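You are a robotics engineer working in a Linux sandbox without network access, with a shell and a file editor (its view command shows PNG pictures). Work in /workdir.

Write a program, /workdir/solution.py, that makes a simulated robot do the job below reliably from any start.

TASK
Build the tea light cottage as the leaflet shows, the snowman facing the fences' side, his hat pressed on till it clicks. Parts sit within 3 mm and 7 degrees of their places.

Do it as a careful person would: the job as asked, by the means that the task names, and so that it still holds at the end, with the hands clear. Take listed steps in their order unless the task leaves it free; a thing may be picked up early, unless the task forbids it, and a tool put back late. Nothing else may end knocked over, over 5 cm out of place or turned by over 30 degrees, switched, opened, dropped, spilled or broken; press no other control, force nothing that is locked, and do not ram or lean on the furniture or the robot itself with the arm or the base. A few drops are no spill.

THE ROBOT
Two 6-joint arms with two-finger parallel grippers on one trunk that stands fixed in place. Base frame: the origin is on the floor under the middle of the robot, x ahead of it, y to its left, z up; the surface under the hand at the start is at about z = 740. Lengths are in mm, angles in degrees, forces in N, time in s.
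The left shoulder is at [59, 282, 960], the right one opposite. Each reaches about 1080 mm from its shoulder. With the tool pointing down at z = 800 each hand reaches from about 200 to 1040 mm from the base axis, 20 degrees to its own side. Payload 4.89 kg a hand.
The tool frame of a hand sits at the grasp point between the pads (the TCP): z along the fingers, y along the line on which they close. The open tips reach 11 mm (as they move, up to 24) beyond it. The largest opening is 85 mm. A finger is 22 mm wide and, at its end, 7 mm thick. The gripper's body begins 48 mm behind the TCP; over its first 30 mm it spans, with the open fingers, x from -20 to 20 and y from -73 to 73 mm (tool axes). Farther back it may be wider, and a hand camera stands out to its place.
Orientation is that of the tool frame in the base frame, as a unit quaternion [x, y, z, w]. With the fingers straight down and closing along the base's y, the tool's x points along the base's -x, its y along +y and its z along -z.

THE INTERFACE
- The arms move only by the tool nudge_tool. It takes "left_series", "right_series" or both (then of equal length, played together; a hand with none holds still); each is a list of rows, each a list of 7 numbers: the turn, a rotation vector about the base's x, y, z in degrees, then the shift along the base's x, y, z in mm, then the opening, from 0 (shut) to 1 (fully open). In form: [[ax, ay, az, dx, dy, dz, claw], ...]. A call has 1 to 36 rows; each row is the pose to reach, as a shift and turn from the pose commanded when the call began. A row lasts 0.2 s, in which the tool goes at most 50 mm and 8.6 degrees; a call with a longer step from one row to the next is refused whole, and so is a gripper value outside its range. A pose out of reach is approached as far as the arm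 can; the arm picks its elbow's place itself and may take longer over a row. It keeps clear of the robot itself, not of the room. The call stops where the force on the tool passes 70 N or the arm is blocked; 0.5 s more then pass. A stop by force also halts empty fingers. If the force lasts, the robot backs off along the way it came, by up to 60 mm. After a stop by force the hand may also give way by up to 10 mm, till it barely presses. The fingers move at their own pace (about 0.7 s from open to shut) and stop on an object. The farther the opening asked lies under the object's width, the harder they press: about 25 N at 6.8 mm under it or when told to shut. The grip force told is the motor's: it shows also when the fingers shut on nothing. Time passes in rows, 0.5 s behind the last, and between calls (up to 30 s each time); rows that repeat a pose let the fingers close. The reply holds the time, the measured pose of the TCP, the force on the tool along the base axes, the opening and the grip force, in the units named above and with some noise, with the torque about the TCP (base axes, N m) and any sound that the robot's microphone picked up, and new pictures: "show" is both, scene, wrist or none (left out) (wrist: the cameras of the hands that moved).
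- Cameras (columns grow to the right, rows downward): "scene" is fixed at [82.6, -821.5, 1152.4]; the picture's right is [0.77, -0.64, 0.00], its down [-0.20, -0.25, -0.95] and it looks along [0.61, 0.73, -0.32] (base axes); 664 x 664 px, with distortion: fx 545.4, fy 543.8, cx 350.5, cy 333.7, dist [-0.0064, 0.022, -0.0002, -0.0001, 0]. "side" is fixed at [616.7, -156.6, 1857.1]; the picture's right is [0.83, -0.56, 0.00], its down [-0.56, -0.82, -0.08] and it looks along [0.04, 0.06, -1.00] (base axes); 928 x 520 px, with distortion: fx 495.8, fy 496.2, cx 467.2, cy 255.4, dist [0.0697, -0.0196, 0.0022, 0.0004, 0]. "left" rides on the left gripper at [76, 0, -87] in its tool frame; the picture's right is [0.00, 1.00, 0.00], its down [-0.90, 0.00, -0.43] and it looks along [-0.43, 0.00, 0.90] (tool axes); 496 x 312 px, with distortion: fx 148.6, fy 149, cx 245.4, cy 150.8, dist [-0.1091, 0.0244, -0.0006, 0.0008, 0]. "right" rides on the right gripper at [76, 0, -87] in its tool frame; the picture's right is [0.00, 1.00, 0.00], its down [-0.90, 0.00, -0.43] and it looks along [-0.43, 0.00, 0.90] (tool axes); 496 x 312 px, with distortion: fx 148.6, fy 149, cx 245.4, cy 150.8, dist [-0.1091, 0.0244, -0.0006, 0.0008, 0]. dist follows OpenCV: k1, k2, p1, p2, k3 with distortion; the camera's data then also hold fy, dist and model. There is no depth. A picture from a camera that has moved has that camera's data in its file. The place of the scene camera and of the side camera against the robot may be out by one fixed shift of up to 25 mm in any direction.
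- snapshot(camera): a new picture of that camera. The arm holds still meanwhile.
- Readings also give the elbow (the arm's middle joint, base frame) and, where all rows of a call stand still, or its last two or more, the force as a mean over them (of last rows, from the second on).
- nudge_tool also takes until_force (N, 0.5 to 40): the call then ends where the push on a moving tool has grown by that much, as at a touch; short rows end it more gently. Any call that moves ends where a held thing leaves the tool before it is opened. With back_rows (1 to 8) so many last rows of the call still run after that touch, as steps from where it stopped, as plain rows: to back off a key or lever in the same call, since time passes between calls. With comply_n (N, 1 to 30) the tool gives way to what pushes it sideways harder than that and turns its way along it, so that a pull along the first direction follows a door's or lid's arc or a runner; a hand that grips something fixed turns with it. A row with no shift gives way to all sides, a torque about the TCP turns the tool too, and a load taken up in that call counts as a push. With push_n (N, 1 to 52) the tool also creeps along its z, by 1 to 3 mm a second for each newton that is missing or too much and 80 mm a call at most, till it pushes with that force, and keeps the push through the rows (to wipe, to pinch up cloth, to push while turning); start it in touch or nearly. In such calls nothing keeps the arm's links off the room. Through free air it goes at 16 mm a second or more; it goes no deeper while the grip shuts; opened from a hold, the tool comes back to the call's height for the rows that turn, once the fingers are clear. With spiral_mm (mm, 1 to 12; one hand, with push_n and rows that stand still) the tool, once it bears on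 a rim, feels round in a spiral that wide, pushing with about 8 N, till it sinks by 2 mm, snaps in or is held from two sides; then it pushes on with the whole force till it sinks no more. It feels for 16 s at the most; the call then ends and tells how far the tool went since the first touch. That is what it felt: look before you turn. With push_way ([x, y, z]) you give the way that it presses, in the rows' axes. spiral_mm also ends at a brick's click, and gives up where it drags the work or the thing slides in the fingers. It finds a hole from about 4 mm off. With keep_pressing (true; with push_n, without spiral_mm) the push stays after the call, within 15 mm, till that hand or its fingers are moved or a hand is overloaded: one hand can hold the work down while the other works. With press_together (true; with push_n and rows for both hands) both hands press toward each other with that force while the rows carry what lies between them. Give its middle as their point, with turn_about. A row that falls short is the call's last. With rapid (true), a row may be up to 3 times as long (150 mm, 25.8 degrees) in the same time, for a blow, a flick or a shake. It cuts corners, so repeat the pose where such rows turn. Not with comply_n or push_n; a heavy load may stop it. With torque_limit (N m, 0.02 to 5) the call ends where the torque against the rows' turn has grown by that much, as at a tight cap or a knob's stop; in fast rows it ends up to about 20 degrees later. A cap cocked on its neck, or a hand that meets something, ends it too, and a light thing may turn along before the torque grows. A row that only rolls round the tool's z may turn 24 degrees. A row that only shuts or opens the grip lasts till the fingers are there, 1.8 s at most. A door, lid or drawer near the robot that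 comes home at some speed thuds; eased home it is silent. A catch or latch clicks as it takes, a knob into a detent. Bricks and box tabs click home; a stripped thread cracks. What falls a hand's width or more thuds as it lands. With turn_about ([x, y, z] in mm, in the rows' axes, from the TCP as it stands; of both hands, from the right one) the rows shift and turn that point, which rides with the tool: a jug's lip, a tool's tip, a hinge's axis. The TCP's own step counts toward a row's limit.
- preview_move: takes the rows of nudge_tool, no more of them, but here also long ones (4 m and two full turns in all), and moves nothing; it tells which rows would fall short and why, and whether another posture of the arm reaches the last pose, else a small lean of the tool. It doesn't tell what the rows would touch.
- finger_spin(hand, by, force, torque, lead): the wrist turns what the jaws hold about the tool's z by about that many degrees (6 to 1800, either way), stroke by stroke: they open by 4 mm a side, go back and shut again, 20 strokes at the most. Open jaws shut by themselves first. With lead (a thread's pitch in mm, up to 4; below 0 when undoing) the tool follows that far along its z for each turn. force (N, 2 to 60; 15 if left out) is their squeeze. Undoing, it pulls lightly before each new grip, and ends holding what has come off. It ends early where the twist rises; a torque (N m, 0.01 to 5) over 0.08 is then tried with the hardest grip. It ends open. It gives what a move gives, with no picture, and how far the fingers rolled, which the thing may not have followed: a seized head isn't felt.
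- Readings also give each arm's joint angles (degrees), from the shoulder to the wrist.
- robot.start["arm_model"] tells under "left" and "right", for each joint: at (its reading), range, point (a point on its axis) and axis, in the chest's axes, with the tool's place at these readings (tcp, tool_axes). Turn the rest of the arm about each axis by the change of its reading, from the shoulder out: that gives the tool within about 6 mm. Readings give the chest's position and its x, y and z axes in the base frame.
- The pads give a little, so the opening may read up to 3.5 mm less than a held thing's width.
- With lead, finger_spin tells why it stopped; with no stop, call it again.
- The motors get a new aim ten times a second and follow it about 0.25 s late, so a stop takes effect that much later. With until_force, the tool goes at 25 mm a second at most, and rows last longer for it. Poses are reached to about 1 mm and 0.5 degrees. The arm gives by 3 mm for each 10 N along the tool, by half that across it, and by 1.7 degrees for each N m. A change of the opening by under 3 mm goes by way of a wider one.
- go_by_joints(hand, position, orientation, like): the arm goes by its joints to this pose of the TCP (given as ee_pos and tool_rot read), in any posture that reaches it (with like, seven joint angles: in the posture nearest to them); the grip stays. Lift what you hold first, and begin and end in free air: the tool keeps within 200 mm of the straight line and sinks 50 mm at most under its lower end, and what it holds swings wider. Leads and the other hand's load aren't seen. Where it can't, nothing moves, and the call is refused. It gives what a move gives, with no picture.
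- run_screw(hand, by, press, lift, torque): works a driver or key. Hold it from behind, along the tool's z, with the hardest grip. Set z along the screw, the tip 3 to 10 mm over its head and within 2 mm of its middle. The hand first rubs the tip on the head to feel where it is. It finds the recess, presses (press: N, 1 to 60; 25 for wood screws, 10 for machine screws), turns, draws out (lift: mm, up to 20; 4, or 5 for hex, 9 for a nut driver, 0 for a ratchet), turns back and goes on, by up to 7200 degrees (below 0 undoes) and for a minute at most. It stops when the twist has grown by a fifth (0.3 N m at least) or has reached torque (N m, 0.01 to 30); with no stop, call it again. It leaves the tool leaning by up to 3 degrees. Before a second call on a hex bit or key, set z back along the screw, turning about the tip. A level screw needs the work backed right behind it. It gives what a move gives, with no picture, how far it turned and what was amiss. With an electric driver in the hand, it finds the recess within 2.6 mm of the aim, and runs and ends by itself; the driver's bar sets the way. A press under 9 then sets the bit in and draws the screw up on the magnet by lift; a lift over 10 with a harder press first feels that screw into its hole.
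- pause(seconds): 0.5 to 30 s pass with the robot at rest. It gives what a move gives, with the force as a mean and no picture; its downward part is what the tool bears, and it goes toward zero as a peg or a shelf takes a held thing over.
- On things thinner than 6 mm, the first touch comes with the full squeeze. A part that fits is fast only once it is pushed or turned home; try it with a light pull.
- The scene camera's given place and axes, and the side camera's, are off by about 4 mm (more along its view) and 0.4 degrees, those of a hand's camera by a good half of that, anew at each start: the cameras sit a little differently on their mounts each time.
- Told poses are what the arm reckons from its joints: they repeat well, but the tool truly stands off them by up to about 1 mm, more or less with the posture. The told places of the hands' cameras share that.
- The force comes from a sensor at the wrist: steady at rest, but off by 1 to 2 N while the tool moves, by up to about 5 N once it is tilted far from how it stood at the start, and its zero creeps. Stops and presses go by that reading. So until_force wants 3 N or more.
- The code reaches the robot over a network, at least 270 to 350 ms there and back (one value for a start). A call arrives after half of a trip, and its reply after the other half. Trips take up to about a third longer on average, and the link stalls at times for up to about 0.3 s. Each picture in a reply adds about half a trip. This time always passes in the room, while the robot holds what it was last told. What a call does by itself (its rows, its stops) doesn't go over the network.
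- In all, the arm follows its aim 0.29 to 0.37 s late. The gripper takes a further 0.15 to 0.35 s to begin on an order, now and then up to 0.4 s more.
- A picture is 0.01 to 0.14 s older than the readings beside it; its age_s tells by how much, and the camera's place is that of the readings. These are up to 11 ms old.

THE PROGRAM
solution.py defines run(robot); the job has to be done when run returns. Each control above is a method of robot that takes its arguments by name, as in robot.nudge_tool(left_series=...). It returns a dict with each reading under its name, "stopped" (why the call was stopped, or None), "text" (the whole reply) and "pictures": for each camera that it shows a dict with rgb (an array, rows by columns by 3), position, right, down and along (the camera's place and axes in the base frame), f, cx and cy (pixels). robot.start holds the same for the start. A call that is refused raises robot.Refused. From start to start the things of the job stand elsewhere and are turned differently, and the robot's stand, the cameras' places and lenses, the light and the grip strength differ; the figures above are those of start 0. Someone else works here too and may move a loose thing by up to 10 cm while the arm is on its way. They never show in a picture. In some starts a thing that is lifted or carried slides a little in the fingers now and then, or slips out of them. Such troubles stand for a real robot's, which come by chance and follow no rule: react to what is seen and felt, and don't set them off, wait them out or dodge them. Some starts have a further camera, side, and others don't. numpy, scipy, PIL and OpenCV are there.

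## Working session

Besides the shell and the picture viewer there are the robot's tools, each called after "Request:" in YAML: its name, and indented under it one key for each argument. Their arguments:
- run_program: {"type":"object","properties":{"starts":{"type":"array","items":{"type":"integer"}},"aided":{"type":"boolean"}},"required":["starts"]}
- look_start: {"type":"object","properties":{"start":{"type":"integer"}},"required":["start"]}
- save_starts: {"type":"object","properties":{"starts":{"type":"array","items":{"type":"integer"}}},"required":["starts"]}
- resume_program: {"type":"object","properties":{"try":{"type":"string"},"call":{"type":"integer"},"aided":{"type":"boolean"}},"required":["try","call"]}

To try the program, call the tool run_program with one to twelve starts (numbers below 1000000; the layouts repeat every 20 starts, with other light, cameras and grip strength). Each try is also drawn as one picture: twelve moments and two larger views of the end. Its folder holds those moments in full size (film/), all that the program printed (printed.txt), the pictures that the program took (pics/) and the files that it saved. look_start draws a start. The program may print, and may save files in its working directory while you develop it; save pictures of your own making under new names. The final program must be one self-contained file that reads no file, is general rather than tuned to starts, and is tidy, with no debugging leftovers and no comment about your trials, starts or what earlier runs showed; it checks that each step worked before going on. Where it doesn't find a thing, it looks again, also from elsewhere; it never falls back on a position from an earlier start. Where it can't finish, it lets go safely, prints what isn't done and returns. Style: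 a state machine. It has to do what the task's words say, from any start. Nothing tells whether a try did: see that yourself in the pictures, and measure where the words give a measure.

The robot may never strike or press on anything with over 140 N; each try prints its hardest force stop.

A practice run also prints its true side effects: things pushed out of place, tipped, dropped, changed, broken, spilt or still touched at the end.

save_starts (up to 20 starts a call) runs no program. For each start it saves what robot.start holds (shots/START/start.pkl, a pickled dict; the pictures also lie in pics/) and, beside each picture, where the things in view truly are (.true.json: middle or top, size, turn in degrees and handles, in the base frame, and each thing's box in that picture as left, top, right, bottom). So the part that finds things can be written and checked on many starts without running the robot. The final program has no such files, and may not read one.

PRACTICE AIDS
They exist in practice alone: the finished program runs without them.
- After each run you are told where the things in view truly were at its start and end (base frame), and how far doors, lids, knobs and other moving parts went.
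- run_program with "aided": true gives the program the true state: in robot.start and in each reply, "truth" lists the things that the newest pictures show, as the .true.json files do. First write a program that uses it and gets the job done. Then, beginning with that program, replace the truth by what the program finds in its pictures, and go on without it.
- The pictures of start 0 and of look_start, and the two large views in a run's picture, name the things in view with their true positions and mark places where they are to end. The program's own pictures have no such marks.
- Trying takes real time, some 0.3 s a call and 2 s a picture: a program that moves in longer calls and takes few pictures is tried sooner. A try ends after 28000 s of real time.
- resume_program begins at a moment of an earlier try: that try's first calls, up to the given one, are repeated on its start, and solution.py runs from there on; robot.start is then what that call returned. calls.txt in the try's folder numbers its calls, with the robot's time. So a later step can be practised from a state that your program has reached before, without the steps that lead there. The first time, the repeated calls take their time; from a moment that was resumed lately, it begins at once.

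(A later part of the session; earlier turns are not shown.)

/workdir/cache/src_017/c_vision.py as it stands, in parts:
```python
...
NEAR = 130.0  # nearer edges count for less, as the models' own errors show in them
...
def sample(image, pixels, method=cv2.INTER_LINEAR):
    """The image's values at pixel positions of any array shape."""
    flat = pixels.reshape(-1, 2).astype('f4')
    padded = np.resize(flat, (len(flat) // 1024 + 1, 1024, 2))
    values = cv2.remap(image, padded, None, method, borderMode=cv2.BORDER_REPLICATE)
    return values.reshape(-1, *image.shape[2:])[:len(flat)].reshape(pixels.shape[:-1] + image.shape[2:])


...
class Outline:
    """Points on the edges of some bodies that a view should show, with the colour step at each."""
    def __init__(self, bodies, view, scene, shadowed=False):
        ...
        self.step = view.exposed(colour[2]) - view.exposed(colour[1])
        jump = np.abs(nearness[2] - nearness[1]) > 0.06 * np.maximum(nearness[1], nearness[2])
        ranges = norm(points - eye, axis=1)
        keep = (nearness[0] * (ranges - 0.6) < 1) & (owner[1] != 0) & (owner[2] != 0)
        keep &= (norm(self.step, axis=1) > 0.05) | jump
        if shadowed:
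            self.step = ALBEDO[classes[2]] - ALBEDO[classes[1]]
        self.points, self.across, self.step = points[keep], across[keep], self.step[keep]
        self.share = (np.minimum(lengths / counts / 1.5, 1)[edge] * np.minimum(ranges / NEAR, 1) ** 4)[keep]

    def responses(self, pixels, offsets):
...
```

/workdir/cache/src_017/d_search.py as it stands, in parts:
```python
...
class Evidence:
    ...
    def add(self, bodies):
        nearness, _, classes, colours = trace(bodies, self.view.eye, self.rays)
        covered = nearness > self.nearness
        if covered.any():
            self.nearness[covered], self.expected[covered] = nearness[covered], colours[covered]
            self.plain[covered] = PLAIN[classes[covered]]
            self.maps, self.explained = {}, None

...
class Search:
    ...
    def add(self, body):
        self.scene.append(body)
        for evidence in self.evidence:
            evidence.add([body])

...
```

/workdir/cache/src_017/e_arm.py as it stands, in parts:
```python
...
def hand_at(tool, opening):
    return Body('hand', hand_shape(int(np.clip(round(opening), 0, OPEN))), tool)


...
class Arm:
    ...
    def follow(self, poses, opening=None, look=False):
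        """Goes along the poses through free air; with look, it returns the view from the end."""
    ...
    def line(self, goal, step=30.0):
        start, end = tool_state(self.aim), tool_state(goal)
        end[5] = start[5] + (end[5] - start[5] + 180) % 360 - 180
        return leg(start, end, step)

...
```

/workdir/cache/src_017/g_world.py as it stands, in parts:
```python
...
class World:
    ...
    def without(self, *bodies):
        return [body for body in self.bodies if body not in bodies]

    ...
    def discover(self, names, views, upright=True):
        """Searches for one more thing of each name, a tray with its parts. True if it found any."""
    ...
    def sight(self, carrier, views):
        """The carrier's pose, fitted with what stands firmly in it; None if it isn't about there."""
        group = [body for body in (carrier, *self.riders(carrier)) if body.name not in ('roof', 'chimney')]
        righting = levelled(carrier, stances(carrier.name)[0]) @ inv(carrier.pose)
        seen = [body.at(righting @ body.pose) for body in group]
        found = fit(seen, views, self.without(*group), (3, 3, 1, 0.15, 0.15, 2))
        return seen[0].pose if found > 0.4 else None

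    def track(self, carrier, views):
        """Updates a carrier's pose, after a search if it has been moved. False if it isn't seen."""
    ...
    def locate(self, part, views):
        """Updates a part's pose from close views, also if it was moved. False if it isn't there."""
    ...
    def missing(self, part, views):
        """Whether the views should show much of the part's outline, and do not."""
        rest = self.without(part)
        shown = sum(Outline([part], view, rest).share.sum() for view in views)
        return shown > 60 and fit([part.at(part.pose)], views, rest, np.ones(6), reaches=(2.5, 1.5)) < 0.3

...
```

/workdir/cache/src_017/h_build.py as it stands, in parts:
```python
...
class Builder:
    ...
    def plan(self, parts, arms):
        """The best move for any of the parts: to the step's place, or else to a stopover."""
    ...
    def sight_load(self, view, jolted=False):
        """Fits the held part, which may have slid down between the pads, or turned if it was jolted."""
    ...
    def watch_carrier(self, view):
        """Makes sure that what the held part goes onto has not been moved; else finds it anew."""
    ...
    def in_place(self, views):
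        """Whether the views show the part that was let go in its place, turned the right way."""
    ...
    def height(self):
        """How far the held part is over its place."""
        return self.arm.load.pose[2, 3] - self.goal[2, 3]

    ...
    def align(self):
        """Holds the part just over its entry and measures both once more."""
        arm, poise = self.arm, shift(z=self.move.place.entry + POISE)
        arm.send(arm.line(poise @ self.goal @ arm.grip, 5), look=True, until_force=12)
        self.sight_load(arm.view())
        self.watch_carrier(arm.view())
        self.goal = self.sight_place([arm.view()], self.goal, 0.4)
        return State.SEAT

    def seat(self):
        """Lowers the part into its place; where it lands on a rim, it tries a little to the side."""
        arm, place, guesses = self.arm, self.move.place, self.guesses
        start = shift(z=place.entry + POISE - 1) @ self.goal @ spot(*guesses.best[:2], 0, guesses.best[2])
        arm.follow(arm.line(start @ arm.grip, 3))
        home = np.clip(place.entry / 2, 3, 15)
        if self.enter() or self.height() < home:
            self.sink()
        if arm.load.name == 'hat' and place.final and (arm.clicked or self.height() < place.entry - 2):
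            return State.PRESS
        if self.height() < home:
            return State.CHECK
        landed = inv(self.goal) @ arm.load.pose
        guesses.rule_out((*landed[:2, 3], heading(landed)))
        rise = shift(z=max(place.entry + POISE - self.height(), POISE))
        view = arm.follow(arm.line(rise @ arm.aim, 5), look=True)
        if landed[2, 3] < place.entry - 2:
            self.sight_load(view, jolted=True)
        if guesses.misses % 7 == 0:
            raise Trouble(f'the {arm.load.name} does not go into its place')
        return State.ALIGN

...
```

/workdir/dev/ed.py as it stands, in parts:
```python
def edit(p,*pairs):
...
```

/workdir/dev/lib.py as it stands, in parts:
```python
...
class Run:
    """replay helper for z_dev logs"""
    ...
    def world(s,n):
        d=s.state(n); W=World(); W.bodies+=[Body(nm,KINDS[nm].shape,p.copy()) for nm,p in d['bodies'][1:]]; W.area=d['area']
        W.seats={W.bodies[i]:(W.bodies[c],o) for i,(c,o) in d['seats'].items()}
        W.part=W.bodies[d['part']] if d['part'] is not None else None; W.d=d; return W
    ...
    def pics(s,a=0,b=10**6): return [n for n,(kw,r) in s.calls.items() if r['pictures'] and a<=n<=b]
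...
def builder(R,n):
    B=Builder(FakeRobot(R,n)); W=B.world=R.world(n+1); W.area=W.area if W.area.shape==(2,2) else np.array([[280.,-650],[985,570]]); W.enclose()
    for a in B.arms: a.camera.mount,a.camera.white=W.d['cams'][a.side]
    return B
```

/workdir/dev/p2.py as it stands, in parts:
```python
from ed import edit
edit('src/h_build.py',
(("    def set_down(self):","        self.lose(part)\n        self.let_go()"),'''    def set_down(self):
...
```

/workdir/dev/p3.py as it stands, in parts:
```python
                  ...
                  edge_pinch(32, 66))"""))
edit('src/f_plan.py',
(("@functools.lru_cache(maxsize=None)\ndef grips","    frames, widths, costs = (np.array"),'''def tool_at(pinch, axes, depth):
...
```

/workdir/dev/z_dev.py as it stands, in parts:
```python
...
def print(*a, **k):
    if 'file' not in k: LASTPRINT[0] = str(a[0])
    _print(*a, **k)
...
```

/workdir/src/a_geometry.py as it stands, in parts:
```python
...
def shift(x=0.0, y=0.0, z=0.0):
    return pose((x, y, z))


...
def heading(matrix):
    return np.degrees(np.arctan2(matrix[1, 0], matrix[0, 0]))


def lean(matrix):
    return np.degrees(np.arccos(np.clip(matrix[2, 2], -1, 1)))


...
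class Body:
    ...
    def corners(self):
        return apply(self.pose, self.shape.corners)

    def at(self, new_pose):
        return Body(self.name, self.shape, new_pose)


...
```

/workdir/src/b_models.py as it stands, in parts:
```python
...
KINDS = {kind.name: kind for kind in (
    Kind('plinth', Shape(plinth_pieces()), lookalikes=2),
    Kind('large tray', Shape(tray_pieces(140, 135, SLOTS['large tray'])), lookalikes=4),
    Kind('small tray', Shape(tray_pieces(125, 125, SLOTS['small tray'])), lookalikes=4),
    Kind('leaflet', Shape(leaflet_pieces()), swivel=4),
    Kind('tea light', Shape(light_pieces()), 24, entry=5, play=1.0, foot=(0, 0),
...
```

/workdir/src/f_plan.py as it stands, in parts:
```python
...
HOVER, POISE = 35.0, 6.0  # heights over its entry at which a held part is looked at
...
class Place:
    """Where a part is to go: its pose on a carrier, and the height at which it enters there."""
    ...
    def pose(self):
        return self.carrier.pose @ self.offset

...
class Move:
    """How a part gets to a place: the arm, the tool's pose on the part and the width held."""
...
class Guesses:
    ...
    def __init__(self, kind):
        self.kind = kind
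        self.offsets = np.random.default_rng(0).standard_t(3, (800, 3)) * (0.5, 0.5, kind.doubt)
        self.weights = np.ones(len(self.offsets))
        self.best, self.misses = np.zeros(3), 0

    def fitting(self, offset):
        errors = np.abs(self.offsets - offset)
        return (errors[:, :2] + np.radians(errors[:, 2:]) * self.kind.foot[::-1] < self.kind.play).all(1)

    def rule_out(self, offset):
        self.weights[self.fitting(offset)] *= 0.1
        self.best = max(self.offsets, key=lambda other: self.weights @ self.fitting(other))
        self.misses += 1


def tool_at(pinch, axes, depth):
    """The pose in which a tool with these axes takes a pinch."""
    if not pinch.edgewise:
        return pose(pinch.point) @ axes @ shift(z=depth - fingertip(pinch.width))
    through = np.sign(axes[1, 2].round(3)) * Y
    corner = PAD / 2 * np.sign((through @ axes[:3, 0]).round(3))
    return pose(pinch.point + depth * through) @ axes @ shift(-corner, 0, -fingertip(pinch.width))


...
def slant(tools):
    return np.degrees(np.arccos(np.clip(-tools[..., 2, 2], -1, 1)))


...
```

```bash
cd /workdir/dev && export OMP_NUM_THREADS=1 OPENBLAS_NUM_THREADS=1 && cat > p6.py <<'E'
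from ed import edit
edit('src/c_vision.py',
("""        self.share = (np.minimum(lengths / counts / 1.5, 1)[edge] * np.minimum(ranges / NEAR, 1) ** 4)[keep]
""","""        share = np.minimum(lengths / counts / 1.5, 1)[edge[keep]]
        crowd = np.zeros(view.size[::-1], 'f4')  # edges that pile up in the picture count as one
        np.add.at(crowd, tuple(pixels[keep].round().astype(int).T[::-1]), share)
        crowding = np.maximum(4.5 * sample(cv2.blur(crowd, (3, 3)), pixels[keep]), 1)
        self.share = share / crowding * np.minimum(ranges[keep] / NEAR, 1) ** 4
"""))
edit('src/f_plan.py',
("self.best, self.misses = np.zeros(3), 0","self.best, self.misses, self.led = np.zeros(3), 0, False"),
(("    def rule_out(self","\n\n\ndef tool_at"),'''    def note(self, offset, entered):
        """Where the part began to go in, it is tried once more; any other offset is ruled out."""
        self.misses += 1
        self.led = entered and not self.led
        if self.led:
            self.best = offset
        else:
            self.weights[self.fitting(offset)] *= 0.1
            self.best = max(self.offsets, key=lambda other: self.weights @ self.fitting(other))'''))
edit('src/h_build.py',
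("""        self.watch_carrier(arm.view())
""",""),
(("        landed = inv(self.goal)","        if guesses.misses"),"""        landed, grip = inv(self.goal) @ arm.load.pose, arm.grip
        rise = shift(z=max(place.entry + POISE - self.height(), POISE))
        view = arm.follow(arm.line(rise @ arm.aim, 5), look=True)
        sunk = landed[2, 3] < place.entry - 2
        if sunk:
            self.sight_load(view, jolted=True)
        guesses.note(np.r_[landed[:2, 3], heading(landed)], sunk and lean(grip @ inv(arm.grip)) < 1)
"""))
E
python3 p6.py; cat > t74.py <<'E'
from lib import *
# regression: locate / in_place / missing on logged views with the new models
for name in sys.argv[1:]:
    Q=Run(name); o=[]
    for i,(n,s,d) in enumerate(Q.states):
        if s=='check' and d['part'] is None and len(d['built'])>len(Q.states[i-1][2]['built']):
            B=builder(Q,n); p=B.world.bodies[d['built'][-1]]; pd=Q.states[i-1][2]; B.world.seats.pop(p); B.goal=pd['goal']
            B.move=Move(p,Place(B.plinth,pd['offset'],KINDS[p.name].entry,True),None,None,0,0); V=[Q.view(m) for m in Q.pics(Q.states[i-1][0]+1,n)]
            q=B.world.sight(B.plinth,V); o.append(f"{int(B.in_place(V))}{'' if q is not None else '!'}")
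        if s=='inspect':
            B=builder(Q,n); V=[Q.view(m) for m in Q.pics(Q.states[i-1][0]+1,n)]; o.append(str((B.world.track(B.plinth,V),[B.world.bodies[k].name for k in d['built'] if B.world.missing(B.world.bodies[k],V)],[int(sum(Outline([B.world.bodies[k]],v,B.world.without(B.world.bodies[k])).share.sum() for v in V)) for k in d['built']])))
    print(name,*o)
Q=Run('017_start22')
for a,b,c in ((570,572,574),(583,585,587),(575,576,579)):
    W=Q.world(571); print(W.discover(['fence'],[Q.view(m) for m in Q.pics(b,c)],upright=False),W.bodies[-1].middle,heading(W.bodies[-1].pose))
    print(W.locate(W.bodies[-1],[Q.view(m) for m in Q.pics(590,594)]),W.bodies[-1].middle,heading(W.bodies[-1].pose))
B=builder(Q,616); m=B.plan([B.world.part],B.arms); t=m.part.pose@m.grip; print(m.cost,m.place.final,slant(t),hand_at(t,66).corners[:,2].min(),t[:3,3])
E
(timeout 560 python3 t74.py 017_start21 017_start20 > /tmp/a.txt & timeout 560 python3 t74.py 017_start29 017_start30 017_start24 | head -3 > /tmp/b.txt; wait); cat /tmp/a.txt /tmp/b.txt; head -30 t50.py
```

```text
017_start21 1 1 1 1 1 1 1 1 1 1 1 1 1 1 1 1 1 (True, [], [0, 0, 0, 0, 0, 0, 0, 0, 0, 43, 106, 411, 185, 104, 106, 156, 155])
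017_start20 1 1 1 1 1 1 1 1 1 1 1 1 1 1 1 1 1 (True, [], [0, 6, 6, 0, 0, 0, 4, 0, 0, 55, 112, 394, 178, 94, 94, 157, 157])
True [ 673.11 -227.9   759.07] -65.43951860200681
True [ 675.57 -227.76  759.19] 90.72631710993986
True [ 676.04 -227.38  759.  ] 90.36186827983653
True [ 675.57 -227.76  759.19] 90.6938483037391
True [ 675.53 -227.86  759.  ] 90.56517410793207
True [ 675.57 -227.76  759.19] 90.68865518283827
017_start29 1 1 1 1 1 1 1 1 1 1 1 1 1 1 1 1 1 (True, [], [0, 0, 0, 0, 0, 0, 0, 0, 0, 59, 107, 409, 189, 108, 113, 151, 148])
017_start30 1 1 1 1 1 1 1 1 1 1 1 1 1 1 1 1 1 (True, [], [0, 4, 3, 0, 0, 0, 0, 0, 0, 55, 107, 407, 173, 90, 94, 152, 153])
017_start24 1 1 1 1 1 1 1 1 1 1 1 1 1 1 1 1 1 (True, [], [0, 2, 0, 0, 0, 0, 0, 0, 0, 64, 111, 410, 189, 108, 111, 153, 155])
"""offline survey on all logged surveys"""
from lib import *
def old_views(s):
    L=loadlog(f'007_start{s}'); last={}; out={'survey':{'left':[],'right':[]},'calib':{'left':[],'right':[]}}; cams={}
    for t,sd,r in L:
        last.update(r); last['pictures']=r.get('pictures'); r=last
        if t in out:
            for n,p in (r.get('pictures') or {}).items():
                if n in('left','right') and n==sd:
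                    T=toolpose(r,sd)
                    cams.setdefault(sd,Camera(inv(T)@pose(p['position'],Rotation.from_matrix(np.transpose([p['right'],p['down'],p['along']])).as_matrix())))
                    out[t][sd].append(View(p,cams[sd],hand_at(T,r[sd+'_width'])))
    return out,cams,L[0][2]['truth']
def new_views(name):
    R=Run(name); n1=R.states[0][0]; out={'survey':{'left':[],'right':[]},'calib':{'left':[],'right':[]}}; cams={}
    for k,n in enumerate(R.pics(1,n1)):
        kw,r=R.calls[n]; sd='left' if 'left_series' in kw else 'right'; p=dict(r['pictures'][sd]); p['rgb']=cv2.imdecode(p['rgb'],1); T=toolpose(r,sd)
        cams.setdefault(sd,Camera(inv(T)@pose(p['position'],Rotation.from_matrix(np.transpose([p['right'],p['down'],p['along']])).as_matrix())))
        out['survey' if k<10 else 'calib'][sd].append(View(p,cams[sd],hand_at(T,r[sd+'_width'])))
    return out,cams,R.start.get('truth') or []
class A: pass
class Off(Builder):
    def __init__(s,views,cams):
        s.arms=[]; s.v=views; s.n={'left':0,'right':0}; s.attempts=0; s.surveyed=False
        for sd in('right','left'): a=A(); a.side=sd; a.camera=cams[sd]; s.arms.append(a)
    def views_from(s,arm,poses):
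        s.n[arm.side]+=1; return s.v['survey' if s.n[arm.side]==1 else 'calib'][arm.side]
_b=Search.best; OUTS=[]
def best(S,kind,*a):
    r=_b(S,kind,*a); OUTS.append(f"{kind.name[:7]} {r.share:.2f}"+(f" {r.body.pose[:3,3].round().astype(int)}" if kind.name in('snowman','leaflet') else '')); return rTraceback (most recent call last):
  File "/workdir/dev/t74.py", line 17, in <module>
    B=builder(Q,616); m=B.plan([B.world.part],B.arms); t=m.part.pose@m.grip; print(m.cost,m.place.final,slant(t),hand_at(t,66).corners[:,2].min(),t[:3,3])
                                                         ^^^^^^
AttributeError: 'NoneType' object has no attribute 'part'
Traceback (most recent call last):
  File "/workdir/dev/t74.py", line 17, in <module>
    B=builder(Q,616); m=B.plan([B.world.part],B.arms); t=m.part.pose@m.grip; print(m.cost,m.place.final,slant(t),hand_at(t,66).corners[:,2].min(),t[:3,3])
                                                         ^^^^^^
AttributeError: 'NoneType' object has no attribute 'part'
```

```bash
cd /workdir; ls; cat mk.sh; wc -l src/*.py; ls runs | tail -8
```

```text
cache
dev
mk.sh
pics
runs
shots
show_truth.py
solution.py
src
start0
#!/bin/bash
cd /workdir
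if [ "$1" = final ]; then cat src/*.py > solution.py; else cat src/*.py dev/z_dev.py > solution.py; fi
python3 -c "import ast;ast.parse(open('/workdir/solution.py').read())" && wc -l solution.py
   237 src/a_geometry.py
   257 src/b_models.py
   264 src/c_vision.py
   246 src/d_search.py
   212 src/e_arm.py
   174 src/f_plan.py
   208 src/g_world.py
   454 src/h_build.py
  2052 total
016_start32
016_start33
017_start20
017_start21
017_start22
017_start24
017_start29
017_start30
```

```bash
cd /workdir; cat src/f_plan.py
```

```text
# ---------------------------------------------------------------------------------- planning

HOVER, POISE = 35.0, 6.0  # heights over its entry at which a held part is looked at
APPROACH, RELEASE = 12.0, 8.0  # how much wider than a part the fingers come and go
BACK_OFF = 45.0


@dataclass(eq=False)
class Place:
    """Where a part is to go: its pose on a carrier, and the height at which it enters there."""
    carrier: Body
    offset: np.ndarray
    entry: float
    final: bool = False
    aside: np.ndarray = field(default_factory=lambda: np.zeros(3))  # the side it comes from

    @property
    def pose(self):
        return self.carrier.pose @ self.offset

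    def above(self, height):
        """The part's pose at a height over its entry."""
        aside = self.carrier.pose[:3, :3] @ self.aside * (height > POISE)
        return pose(aside + (self.entry + height) * Z) @ self.pose


@dataclass(eq=False)
class Move:
    """How a part gets to a place: the arm, the tool's pose on the part and the width held."""
    part: Body
    place: Place
    arm: Arm
    grip: np.ndarray
    width: float
    cost: float


class Guesses:
    """By how much a place may lie off its measure (x, y, heading), given where the part didn't go in."""

    def __init__(self, kind):
        self.kind = kind
        self.offsets = np.random.default_rng(0).standard_t(3, (800, 3)) * (0.5, 0.5, kind.doubt)
        self.weights = np.ones(len(self.offsets))
        self.best, self.misses, self.led = np.zeros(3), 0, False

    def fitting(self, offset):
        errors = np.abs(self.offsets - offset)
        return (errors[:, :2] + np.radians(errors[:, 2:]) * self.kind.foot[::-1] < self.kind.play).all(1)

    def note(self, offset, entered):
        """Where the part began to go in, it is tried once more; any other offset is ruled out."""
        self.misses += 1
        self.led = entered and not self.led
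        if self.led:
            self.best = offset
        else:
            self.weights[self.fitting(offset)] *= 0.1
            self.best = max(self.offsets, key=lambda other: self.weights @ self.fitting(other))


def tool_at(pinch, axes, depth):
    """The pose in which a tool with these axes takes a pinch."""
    if not pinch.edgewise:
        return pose(pinch.point) @ axes @ shift(z=depth - fingertip(pinch.width))
    through = np.sign(axes[1, 2].round(3)) * Y
    corner = PAD / 2 * np.sign((through @ axes[:3, 0]).round(3))
    return pose(pinch.point + depth * through) @ axes @ shift(-corner, 0, -fingertip(pinch.width))


@functools.lru_cache(maxsize=None)
def grips(name):
    """All tool poses on a part, with the width and the cost of each."""
    options = [(tool_at(pinch, turn(Z, direction + flip) @ DOWN @ turn(Y, pitch), depth),
                pinch.width, pinch.cost + 0.5 * rank)
               for pinch in KINDS[name].pinches
               for direction, flip, pitch, (rank, depth) in itertools.product(
                   pinch.headings, (0, 180), range(-180, 180, 15), enumerate(pinch.depths))]
    frames, widths, costs = (np.array(values) for values in zip(*options))
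    if KINDS[name].faced:
        costs += 3 * ((frames @ (*CAMERA_AT, 1))[:, 1] > -30)
    return frames, widths, costs


def slant(tools):
    return np.degrees(np.arccos(np.clip(-tools[..., 2, 2], -1, 1)))


def disparity(first, second):
    """How unlike two orientations are, from 0 to 4."""
    return 3 - (first[..., :3, :3] * second[..., :3, :3]).sum((-1, -2))


@functools.lru_cache(maxsize=None)
def fits_round(name, index):
    """Whether the hand, in this grip, touches the part with nothing but its pads."""
    frames, widths, _ = grips(name)
    part = Body(name, KINDS[name].shape, pose())
    return all(gap(hand_at(frames[index], widths[index] + spare), [part], 1.0) >= 1 for spare in (APPROACH, 3.5))


class Planner:
    """Chooses the arm and the grip that bring a part to a place; it shuns the moves that failed."""

    def __init__(self, part, obstacles, arms, failed):
        self.part, self.arms, self.failed = part, arms, failed
        self.obstacles = [body for body in obstacles if body is not part]
        self.stations = {}

    def station_cost(self, arm, tool, width, spare, lift):
        """The cost of taking or leaving the part with the tool there; infinite if it can't be done."""
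        path = [tool @ shift(z=-BACK_OFF * k / 2) for k in range(3)] + [lift @ tool]
        if slant(tool) > 5:
            path += [shift(z=BACK_OFF * k / 2) @ tool for k in (1, 2)]
        postures, obstacles = [arm.posture(step) for step in path], self.obstacles + [arm.parked_partner]
        room = arm.room(tool, width, obstacles, 6.0) if all(postures) else 0
        for step in path:
            room = arm.room(step, min(width + spare, OPEN), obstacles, room) if room >= 1 else room
        if room < 1:
            return np.inf
        stretch = max(posture.stretch for posture in postures)
        roll = max(abs(posture.roll) for posture in postures)
        return 0.3 * (6 - room) + max(stretch - 760, 0) / 60 + max(roll - 135, 0) / 40

    def station(self, arm, tool, width, spare, lift):
        key = (arm.side, spare, (tool.round(1) + 0.0).tobytes())
        if key not in self.stations:
            self.stations[key] = self.station_cost(arm, tool, width, spare, lift)
        return self.stations[key]

    def rough_costs(self, start, place, arm):
        """The costs, obstacles aside, for each of the part's equal aspects and each grip."""
        frames, _, costs = grips(self.part.name)
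        takes, leaves = start @ frames, (place.pose @ turns(KINDS[self.part.name].symmetry))[:, None] @ frames
        costs = costs + sum(np.where(slant(tools) < 62, (slant(tools) / 30) ** 1.5, np.inf)
                            + disparity(tools, before) / 20 for tools, before in ((takes, arm.aim), (leaves, takes)))
        costs += sum(norm(end[:3, 3] - arm.shoulder) for end in (start, place.pose)) / 1000
        for move in self.failed:
            costs += (move.arm is arm) * (0.4 + 0.8 * (disparity(frames, move.grip) < 0.2))
        return costs

    def move(self, start, place, arms, budget=14.0):
        """The cheapest way from a pose to a place in one grip, or None."""
        name, best = self.part.name, None
        if KINDS[name].faced and place.entry and lean(start) > 45:
            return None  # gripped lying, a round part rolls too far for its square peg to be aimed
        (frames, widths, _), aspects = grips(name), turns(KINDS[name].symmetry)
        rough = np.array([self.rough_costs(start, place, arm) for arm in arms])
        lifts = shift(z=BACK_OFF), place.above(HOVER) @ inv(place.pose)
        for a, t, g in zip(*np.unravel_index(np.argsort(rough, axis=None), rough.shape)):
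            cost = rough[a, t, g]
            if cost >= budget:
                break
            cost += self.station(arms[a], start @ frames[g], widths[g], APPROACH, lifts[0])
            if cost < budget and fits_round(name, g):
                cost += self.station(arms[a], place.pose @ aspects[t] @ frames[g], widths[g], RELEASE, lifts[1])
                if cost < budget:
                    turned, budget = replace(place, offset=place.offset @ aspects[t]), cost
                    best = Move(self.part, turned, arms[a], frames[g], widths[g], cost)
        return best

    def detour(self, place, stopovers, arms):
        """The best first move of a way to the place with the fewest stopovers, or None."""
        @functools.lru_cache(maxsize=None)
        def leads_there(stopover, hops):
            onward = (other for other in stopovers if leads_there(other, hops - 1)) if hops else [place]
            return any(self.move(stopover.pose, other, self.arms) for other in onward)

        firsts = [(self.move(self.part.pose, stopover, arms), stopover) for stopover in stopovers]
        firsts = sorted((pair for pair in firsts if pair[0]), key=lambda pair: pair[0].cost - pair[1].entry)
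        return next((move for hops in range(3) for move, stopover in firsts
                     if leads_there(stopover, hops)), None)
```

```bash
cd /workdir; cat src/h_build.py
```

```text
# ----------------------------------------------------------------------------- state machine

# Places over the table for the hand cameras: x, y and how far the tool leans forward.
SURVEY = {'right': ((400, -450, 0), (580, -450, 0), (700, -450, 18), (700, -200, 18), (580, -150, 0),
                    (400, -150, 0)),
          'left': ((400, 290, 0), (580, 290, 0), (700, 200, 18), (400, 80, 0))}
ATTEMPTS = 12  # for each step
IN_PADS = np.array([1, 0, 1, 0, 1, 0])  # the shifts and turns that closing pads leave as they are
HOLDING_TORQUE = 130  # N mm; with more, a part may turn between the pads
GUIDES = {'hat': ('snowman',), 'chimney': ('roof',),  # what leads a part in, if not the plinth alone
          **dict.fromkeys(('window gable', 'door gable', 'side wall'), ('plinth', 'post'))}


class State(Enum):
    SURVEY = auto()
    CHOOSE = auto()
    SEARCH = auto()
    LOOK = auto()
    PICK = auto()
    CARRY = auto()
    ALIGN = auto()
    SEAT = auto()
    PRESS = auto()
    CHECK = auto()
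    RECOVER = auto()
    SET_DOWN = auto()
    INSPECT = auto()
    FINISH = auto()


def lookout(x, y, tilt=0, yaw=0, height=290):
    """The tool's pose that puts its camera over a point of the table."""
    return (shift(x, y, TABLE_Z + height) @ turn(Z, yaw) @ turn(Y, -tilt) @ DOWN
            @ pose(np.negative(CAMERA_AT)))


def bearing(arm, point):
    return np.degrees(np.arctan2(*(point - arm.shoulder)[1::-1]))


def all_round(arm, point):
    """Poses of the tool at a point, from which its camera looks down from three sides."""
    return [tool_pose((*point, 0, 0, bearing(arm, point) + yaw)) for yaw in (-115, 0, 115)]


def beside(tool):
    """The pose, shifted along the fingers' line, so that the camera sees the faces that they grip."""
    across = tool[:3, 1] * (1, 1, 0)
    return pose(70 * across * np.sign(across @ (300 * X - tool[:3, 3])) + 10 * Z) @ tool


def misplacement(part, place):
    """How far a part is from a place, in mm and degrees, with its symmetry allowed for."""
    error, symmetry = inv(place) @ part.pose, KINDS[part.name].symmetry
    twisted = (heading(error) * symmetry + 180) % 360 - 180
    return (norm(apply(error, part.shape.middle) - part.shape.middle),
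            np.hypot(lean(error), twisted / symmetry * (symmetry < 24)))


class Builder:
    """Takes each part of the leaflet's steps from where it lies to its place."""

    def __init__(self, robot):
        self.arms = [Arm(robot, 'right'), Arm(robot, 'left')]
        self.arm, self.world = self.arms[0], World()
        self.built, self.astray = [], []
        self.move = self.goal = self.guesses = self.last_seen = None
        self.attempts, self.failed, self.surveyed = 0, [], False

    def run(self):
        state = State.SURVEY
        while state is not State.FINISH:
            try:
                state = getattr(self, state.name.lower())()
            except Trouble as trouble:
                print(f'Step {len(self.built) + 1}: {trouble}.')
                self.attempts += 1
                state = State.RECOVER if self.attempts < ATTEMPTS + 4 else State.FINISH
        self.finish()

    # Moving and looking

    @property
    def plinth(self):
        return self.world.named('plinth')[0]

    def obstacles(self, arm):
        others = [keep_out(other.tool[:3, 3]) for other in self.arms if other is not arm]
        return self.world.without(arm.load) + self.world.walls + others

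    def use(self, arm):
        """Makes this the working arm, with the other one out of its way."""
        for other in self.arms:
            if other is not arm and norm(other.aim - other.parking) > 5:
                self.arm = other
                other.travel(other.parking, self.obstacles(other))
        self.arm = arm

    def views_from(self, arm, poses):
        """Views from those of the poses that the arm can get to, or from near them."""
        self.use(arm)
        views = []
        for wanted in poses:
            goal = arm.vantage(wanted, self.obstacles(arm))
            way = None if goal is None else arm.route(goal, self.obstacles(arm))
            if way is not None:
                with contextlib.suppress(OutOfReach):
                    views.append(arm.follow(way, OPEN, look=True))
        return views

    def views_round(self, point):
        """Views of the table round a point, by the arm on that side."""
        arm = min(self.arms, key=lambda arm: norm(arm.shoulder - point))
        return self.views_from(arm, all_round(arm, np.r_[point[:2], TABLE_Z + 155]))

    def calibrate(self, arm, views):
        """Fits the mount of an arm's camera on the plinth, seen from several sides."""
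        x, y, _ = self.plinth.pose[:3, 3]
        close = self.views_from(arm, [tool_pose((x, y, TABLE_Z + 145, 0, 0, yaw)) for yaw in (-115, 0, 115)])
        found = fit([self.plinth], views + close, self.world.bodies, (10, 10, 0, 0, 0, 5),
                    reaches=(6, 4, 2.5, 1.5, 1.5), mount_spread=(3, 3, 8, 0.5, 0.5, 0.5))
        return found > 0.45

    def plan(self, parts, arms):
        """The best move for any of the parts: to the step's place, or else to a stopover."""
        name, offset = STEPS[len(self.built)]
        outward = unit((offset[:3, 3] - STEPS[0][1][:3, 3]) * (1, 1, 0))
        place = Place(self.plinth, offset, KINDS[name].entry, True, 16 * outward)
        planners = [Planner(part, self.world.bodies + self.world.walls, self.arms, self.failed) for part in parts]
        moves = [planner.move(planner.part.pose, place, arms) for planner in planners]
        if any(moves):
            return min(filter(None, moves), key=lambda move: move.cost)
        detours = (planner.detour(place, list(self.world.stopovers(planner.part)), arms) for planner in planners)
        return next(filter(None, detours), None)

    def lose(self, part):
        """Notes that a part is no longer where it was known to be."""
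        self.last_seen = part.middle
        self.world.forget(part)

    def measure(self, part, views):
        """Updates the part's pose and the move. False if the move has to be chosen anew."""
        expected = part.middle
        if not views:
            raise Trouble(f'there is no way to look at the {part.name}')
        if not self.world.locate(part, views):
            part.pose = pose(expected - part.middle) @ part.pose
            self.lose(part)
            raise Trouble(f'the {part.name} is not where it was')
        self.move = self.plan([part], [self.arm])
        return self.move is not None and norm(part.middle - expected) < 25

    def sight_load(self, view, jolted=False):
        """Fits the held part, which may have slid down between the pads, or turned if it was jolted."""
        arm, part = self.arm, self.arm.load
        across, pads = arm.tool[:3, 1], apply(arm.tool, (fingertip(arm.width) - 10) * Z)
        sag = unit(across[2] * across - Z)
        frame = pose(pads, np.c_[np.cross(across, sag), across, sag])
        gripped, rest = (part.pose if jolted else arm.tool @ inv(arm.first_grip)), self.world.without(part)
        spread = (0.2, 0.15, 0.5 if jolted else 2, 0.1, 2 if jolted else 0.2, KINDS[part.name].doubt)
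        trials = []
        for k in range(8):
            trial = part.at((about(pads, turn(across, 4 * k - 16)) if jolted else pose(3 * k * sag)) @ gripped)
            found = fit([trial], [view], rest, spread, frame, (2.5, 1.5, 1.2), shadowed=True)
            moved = norm((trial.pose - gripped)[:3, 3])
            trials.append((found - 0.03 * (moved > 2) - 0.007 * moved, trial.pose))
        part.pose = max(trials, key=lambda trial: trial[0])[1]
        arm.grip = inv(part.pose) @ arm.tool
        if jolted:
            arm.first_grip = arm.grip

    def sight_place(self, views, guess, doubt=1.0):
        """The pose of the move's place, from a guess and from what guides the part there."""
        place, carrier = self.move.place, self.move.place.carrier
        if carrier is self.world.table:
            return place.pose
        names = GUIDES.get(self.move.part.name, [carrier.name]) if place.final else [carrier.name]
        guides = [body for body in (carrier, *self.world.riders(carrier)) if body.name in names]
        seen = [body.at(guess @ inv(place.pose) @ body.pose) for body in guides]
        fit(seen, views, self.world.without(*guides), np.multiply(doubt, (0.8, 0.8, 0.35, 0.1, 0.1, 0.3)),
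            pose(guess[:3, 3] + SOCKET * Z), (1 + 2 * doubt, 2, 1.5))
        return seen[0].pose @ inv(guides[0].pose) @ place.pose

    def watch_carrier(self, view):
        """Makes sure that what the held part goes onto has not been moved; else finds it anew."""
        arm, carrier = self.arm, self.move.place.carrier
        if carrier is not self.world.table:
            seen = self.world.sight(carrier, [view])
            if seen is None or norm(apply(seen, carrier.shape.corners) - carrier.corners, axis=1).max() > 4:
                higher = [arm.follow(arm.line(shift(z=60) @ arm.aim), look=True) for _ in range(2)]
                self.world.track(carrier, higher)
                raise Trouble(f'the {carrier.name} is not where it was')

    def in_place(self, views):
        """Whether the views show the part that was let go in its place, turned the right way."""
        part, rest = self.move.part, self.world.without(self.move.part)
        part.pose = self.goal
        place = self.sight_place(views, self.move.place.pose)
        seen = part.at(place)
        fit([seen], views, rest, (1, 1, 1.5, 1.5, 1.5, 3))
        seen.pose = likeliest_turn(seen, views, rest)
        distance, angle = misplacement(seen, place)
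        return distance < 2.5 and angle < 6 and merit(seen, views, rest).share > FOUND

    def height(self):
        """How far the held part is over its place."""
        return self.arm.load.pose[2, 3] - self.goal[2, 3]

    def lower(self, height, force, step):
        """Lowers the held part to a height over its place. True if it met that force on the way."""
        poses = self.arm.line(shift(z=min(height - self.height(), 0)) @ self.arm.aim, step)
        return any(self.arm.send(poses[k:k + 36], until_force=force) for k in range(0, len(poses), 36))

    def enter(self):
        """Eases the part through its entry. A wide one is hardly pushed, lest it turn in the pads."""
        arm, entry, lever = self.arm, self.move.place.entry, max(KINDS[self.arm.load.name].foot)
        hanging = arm.force[2]
        for force in (3, 5, 8, 13):
            guided = self.height() < entry - 2 and force <= 8
            if force * lever > HOLDING_TORQUE and not guided:
                break
            if not self.lower(entry - 6, force, 0.35):
                return lever < 30 or arm.force[2] - hanging < 2
            if arm.clicked or self.height() < 2:
                return True
        return False

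    def sink(self):
        """Lowers the entered part till it bears; if it sticks before its place, it is pushed."""
        if not (self.lower(9, 6, 4.5) or self.lower(-14, 6, 1.5)):
            raise Trouble(f'nothing carries the {self.arm.load.name}')
        if self.height() > 2:
            self.lower(-14, 13, 1.5)

    def let_go(self):
        """Opens the fingers a little and draws the hand back."""
        arm = self.arm
        arm.load = None
        arm.follow([], arm.held_width + RELEASE)
        arm.follow(arm.line(arm.aim @ shift(z=-BACK_OFF), 12))

    # States

    def survey(self):
        """Looks over the table, calibrates both cameras and finds all the things."""
        world = self.world = World()
        seen, yaw = {}, 25 * ((self.attempts + 1) % 3 - 1)
        for arm in self.arms:
            seen[arm] = self.views_from(arm, [lookout(*point, yaw) for point in SURVEY[arm.side]])
            arm.camera.white = table_white(seen[arm])
        views = sum(seen.values(), [])
        world.area = table_area(views)
        world.discover((*CARRIERS, 'roof', 'leaflet'), views)
        world.enclose()
        if not all(self.calibrate(arm, seen[arm]) for arm in reversed(self.arms)):
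            raise Trouble('the plinth is not to be seen')
        for tray in world.named(*TRAYS):
            world.track(tray, best_views(tray, views, 4))
        world.bodies = world.without(*world.named('leaflet', 'roof'))
        world.discover(('roof', 'leaflet', 'chimney', 'hat', 'tea light', 'snowman'), views)
        world.enclose()
        self.surveyed = True
        return State.CHOOSE

    def choose(self):
        """Chooses the part, the arm and the grip for the next step; loose parts go first."""
        if len(self.built) == len(STEPS):
            return State.INSPECT
        parts = [part for part in self.world.named(STEPS[len(self.built)][0]) if part not in self.built]
        if not parts:
            return State.SEARCH
        loose = [part for part in parts if part not in self.world.seats]
        self.move = self.plan(loose, self.arms) or self.plan([p for p in parts if p not in loose], self.arms)
        if not self.move:
            self.lose(parts[0])
            raise Trouble(f'there is no way to grip the {parts[0].name}')
        return State.LOOK

    def search(self):
        """Looks for the next part: where it was last seen, then all over the table."""
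        name, world = STEPS[len(self.built)][0], self.world
        points = [np.array([x, y, TABLE_Z]) for y in (-100, -400, 200) for x in (480, 760)]
        if self.last_seen is not None:
            points = [self.last_seen, *sorted(points, key=lambda point: norm(point - self.last_seen))]
        for point in points:
            views = self.views_round(point)
            for carrier in world.named(*CARRIERS):
                if views and norm((carrier.middle - point)[:2]) < 200:
                    world.track(carrier, views)
            if views and world.discover([name], views, upright=False):
                return State.CHOOSE
        raise Trouble(f'the {name} is not to be seen')

    def look(self):
        """Measures the part from close by and settles the grip."""
        part, arm, views = self.move.part, self.move.arm, []
        if KINDS[part.name].faced or part not in self.world.seats:
            views = self.views_from(arm, all_round(arm, part.middle + 65 * Z))
        if not views or self.measure(part, views):
            over = part.pose @ self.move.grip @ shift(z=-75)
            if self.measure(part, views + self.views_from(arm, [beside(over), over])):
                return State.PICK
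        raise Trouble(f'the {part.name} lies otherwise than it seemed')

    def pick(self):
        """Grips the part and lifts it clear."""
        move, arm, part = self.move, self.arm, self.move.part
        tool, rest = part.pose @ move.grip, self.world.without(part)
        arm.follow([], move.width + APPROACH)
        view = arm.travel(tool @ shift(z=-BACK_OFF), self.obstacles(arm), look=part not in self.world.seats)
        if view and not self.failed and self.world.strayed(part, view):
            raise Trouble(f'the {part.name} has been moved')
        if arm.send(arm.line(tool, 4) + [tool], until_force=6) and norm((arm.tool - tool)[:3, 3]) > 2:
            raise Trouble(f'the fingers met something over the {part.name}')
        arm.follow([], 0)
        if not -4 < arm.width - move.width < 2.5:
            arm.follow([], max(arm.width, move.width) + APPROACH)
            raise Trouble(f'the fingers did not close on the {part.name}')
        self.world.seats.pop(part, None)
        slack = inv(arm.tool) @ tool
        part.pose = arm.tool @ twist(np.r_[slack[:3, 3], rotation_vector(slack)] * IN_PADS) @ inv(move.grip)
        arm.hold(part)
        self.guesses = Guesses(KINDS[part.name])
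        lift = next((rise for rise in (25, 45, 65) if gap(part.at(shift(z=rise) @ part.pose), rest) > 4), 90)
        arm.follow(arm.line(shift(z=lift) @ arm.aim, 7))
        return State.CARRY

    def carry(self):
        """Brings the part over its place."""
        arm, place = self.arm, self.move.place
        view = arm.travel(place.above(HOVER) @ arm.grip, self.obstacles(arm), look=True)
        self.sight_load(view)
        self.watch_carrier(view)
        self.goal = self.sight_place([view], place.pose)
        return State.ALIGN

    def align(self):
        """Holds the part just over its entry and measures both once more."""
        arm, poise = self.arm, shift(z=self.move.place.entry + POISE)
        arm.send(arm.line(poise @ self.goal @ arm.grip, 5), look=True, until_force=12)
        self.sight_load(arm.view())
        self.goal = self.sight_place([arm.view()], self.goal, 0.4)
        return State.SEAT

    def seat(self):
        """Lowers the part into its place; where it lands on a rim, it tries a little to the side."""
        arm, place, guesses = self.arm, self.move.place, self.guesses
        start = shift(z=place.entry + POISE - 1) @ self.goal @ spot(*guesses.best[:2], 0, guesses.best[2])
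        arm.follow(arm.line(start @ arm.grip, 3))
        home = np.clip(place.entry / 2, 3, 15)
        if self.enter() or self.height() < home:
            self.sink()
        if arm.load.name == 'hat' and place.final and (arm.clicked or self.height() < place.entry - 2):
            return State.PRESS
        if self.height() < home:
            return State.CHECK
        landed, grip = inv(self.goal) @ arm.load.pose, arm.grip
        rise = shift(z=max(place.entry + POISE - self.height(), POISE))
        view = arm.follow(arm.line(rise @ arm.aim, 5), look=True)
        sunk = landed[2, 3] < place.entry - 2
        if sunk:
            self.sight_load(view, jolted=True)
        guesses.note(np.r_[landed[:2, 3], heading(landed)], sunk and lean(grip @ inv(arm.grip)) < 1)
        if guesses.misses % 7 == 0:
            raise Trouble(f'the {arm.load.name} does not go into its place')
        return State.ALIGN

    def press(self):
        """Presses the hat on till it clicks."""
        for force in (15, 25, 38):
            if not self.arm.clicked:
                self.arm.send(self.arm.line(shift(z=-16) @ self.arm.aim, 1), until_force=force)
        if not self.arm.clicked and self.height() > 1.5:
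            raise Trouble('the hat does not click')
        return State.CHECK

    def check(self):
        """Lets go of the part and sees whether it stands in its place; in doubt, from more sides."""
        arm, part, place = self.arm, self.move.part, self.move.place
        self.let_go()
        views = self.views_from(arm, [beside(arm.aim @ shift(z=-20))])
        if not (views and self.in_place(views)):
            views += self.views_from(arm, all_round(arm, part.middle + 90 * Z))
            if not (views and self.in_place(views)):
                raise Trouble(f'the {part.name} is not in its place')
        if place.carrier is not self.world.table:
            self.world.seat(part, place.carrier, place.offset)
        self.move, self.failed = None, []
        if place.final:
            self.built.append(part)
            self.attempts, self.last_seen = 0, None
        return State.CHOOSE

    def recover(self):
        """Gets the hand clear after some trouble, and says how to go on."""
        arm, dropped = self.arm, self.arm.slipped and self.arm.width < 1.5
        if dropped:
            self.lose(arm.load)
            arm.load = None
            arm.send([], RELEASE)
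        elif self.move:
            self.failed.append(self.move)
        if not arm.clear([arm.aim], self.obstacles(arm), 14):
            way = Z * max(BACK_OFF, self.move.place.entry) if arm.load else -BACK_OFF * arm.aim[:3, 2]
            arm.send(arm.line(pose(way) @ arm.aim, 8), until_force=20)
        if arm.load:
            given_up = arm.slipped or self.attempts >= ATTEMPTS or self.failed.count(self.move) > 2
            return State.SET_DOWN if given_up else State.CARRY
        self.move = None
        if self.attempts >= ATTEMPTS:
            return State.FINISH
        if not self.surveyed:
            return State.SURVEY
        return State.SEARCH if dropped else State.CHOOSE

    def set_down(self):
        """Sets the held part down as it hangs: on a free spot of the table, if there is a way there."""
        arm, part, point = self.arm, self.arm.load, self.world.clearing(self.arm.load)
        way = point - np.r_[part.middle[:2], part.corners[:, 2].min()]
        self.goal = pose(way) @ part.pose
        tools = [about(point, swing) @ pose(way) @ arm.aim for swing in turns(12)]
        tools = [tool for tool in tools if arm.posture(tool) and arm.posture(tool @ shift(z=-BACK_OFF))]
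        tools.sort(key=lambda tool: -arm.room(tool, OPEN, self.world.without(part, self.world.table), 40))
        routes = (arm.route(shift(z=40) @ tool, self.obstacles(arm)) for tool in tools)
        with contextlib.suppress(Trouble):
            arm.follow(next(filter(None, routes), []))
        self.lower(-12, 4, 3)
        self.lose(part)
        self.let_go()
        return State.SEARCH if self.attempts < ATTEMPTS else State.FINISH

    def inspect(self):
        """Looks round the cottage; a part that shows clearly, but not in its place, isn't done."""
        point = self.plinth.middle + 270 * Z
        arm = min(self.arms, key=lambda arm: norm(arm.shoulder - point))
        views = self.views_from(arm, all_round(arm, point))
        if views and self.world.track(self.plinth, views):
            self.astray = [part.name for part in self.built if self.world.missing(part, views)]
        return State.FINISH

    def finish(self):
        """Clears the hands away and reports."""
        try:
            self.use(None)
        except Trouble as trouble:
            print(f'At the end, {trouble}.')
        missing = self.astray + [name for name, _ in STEPS[len(self.built):]]
        print(f'Not done: {", ".join(missing)}.' if missing else 'The cottage is built.')


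def run(robot):
    Builder(robot).run()
```

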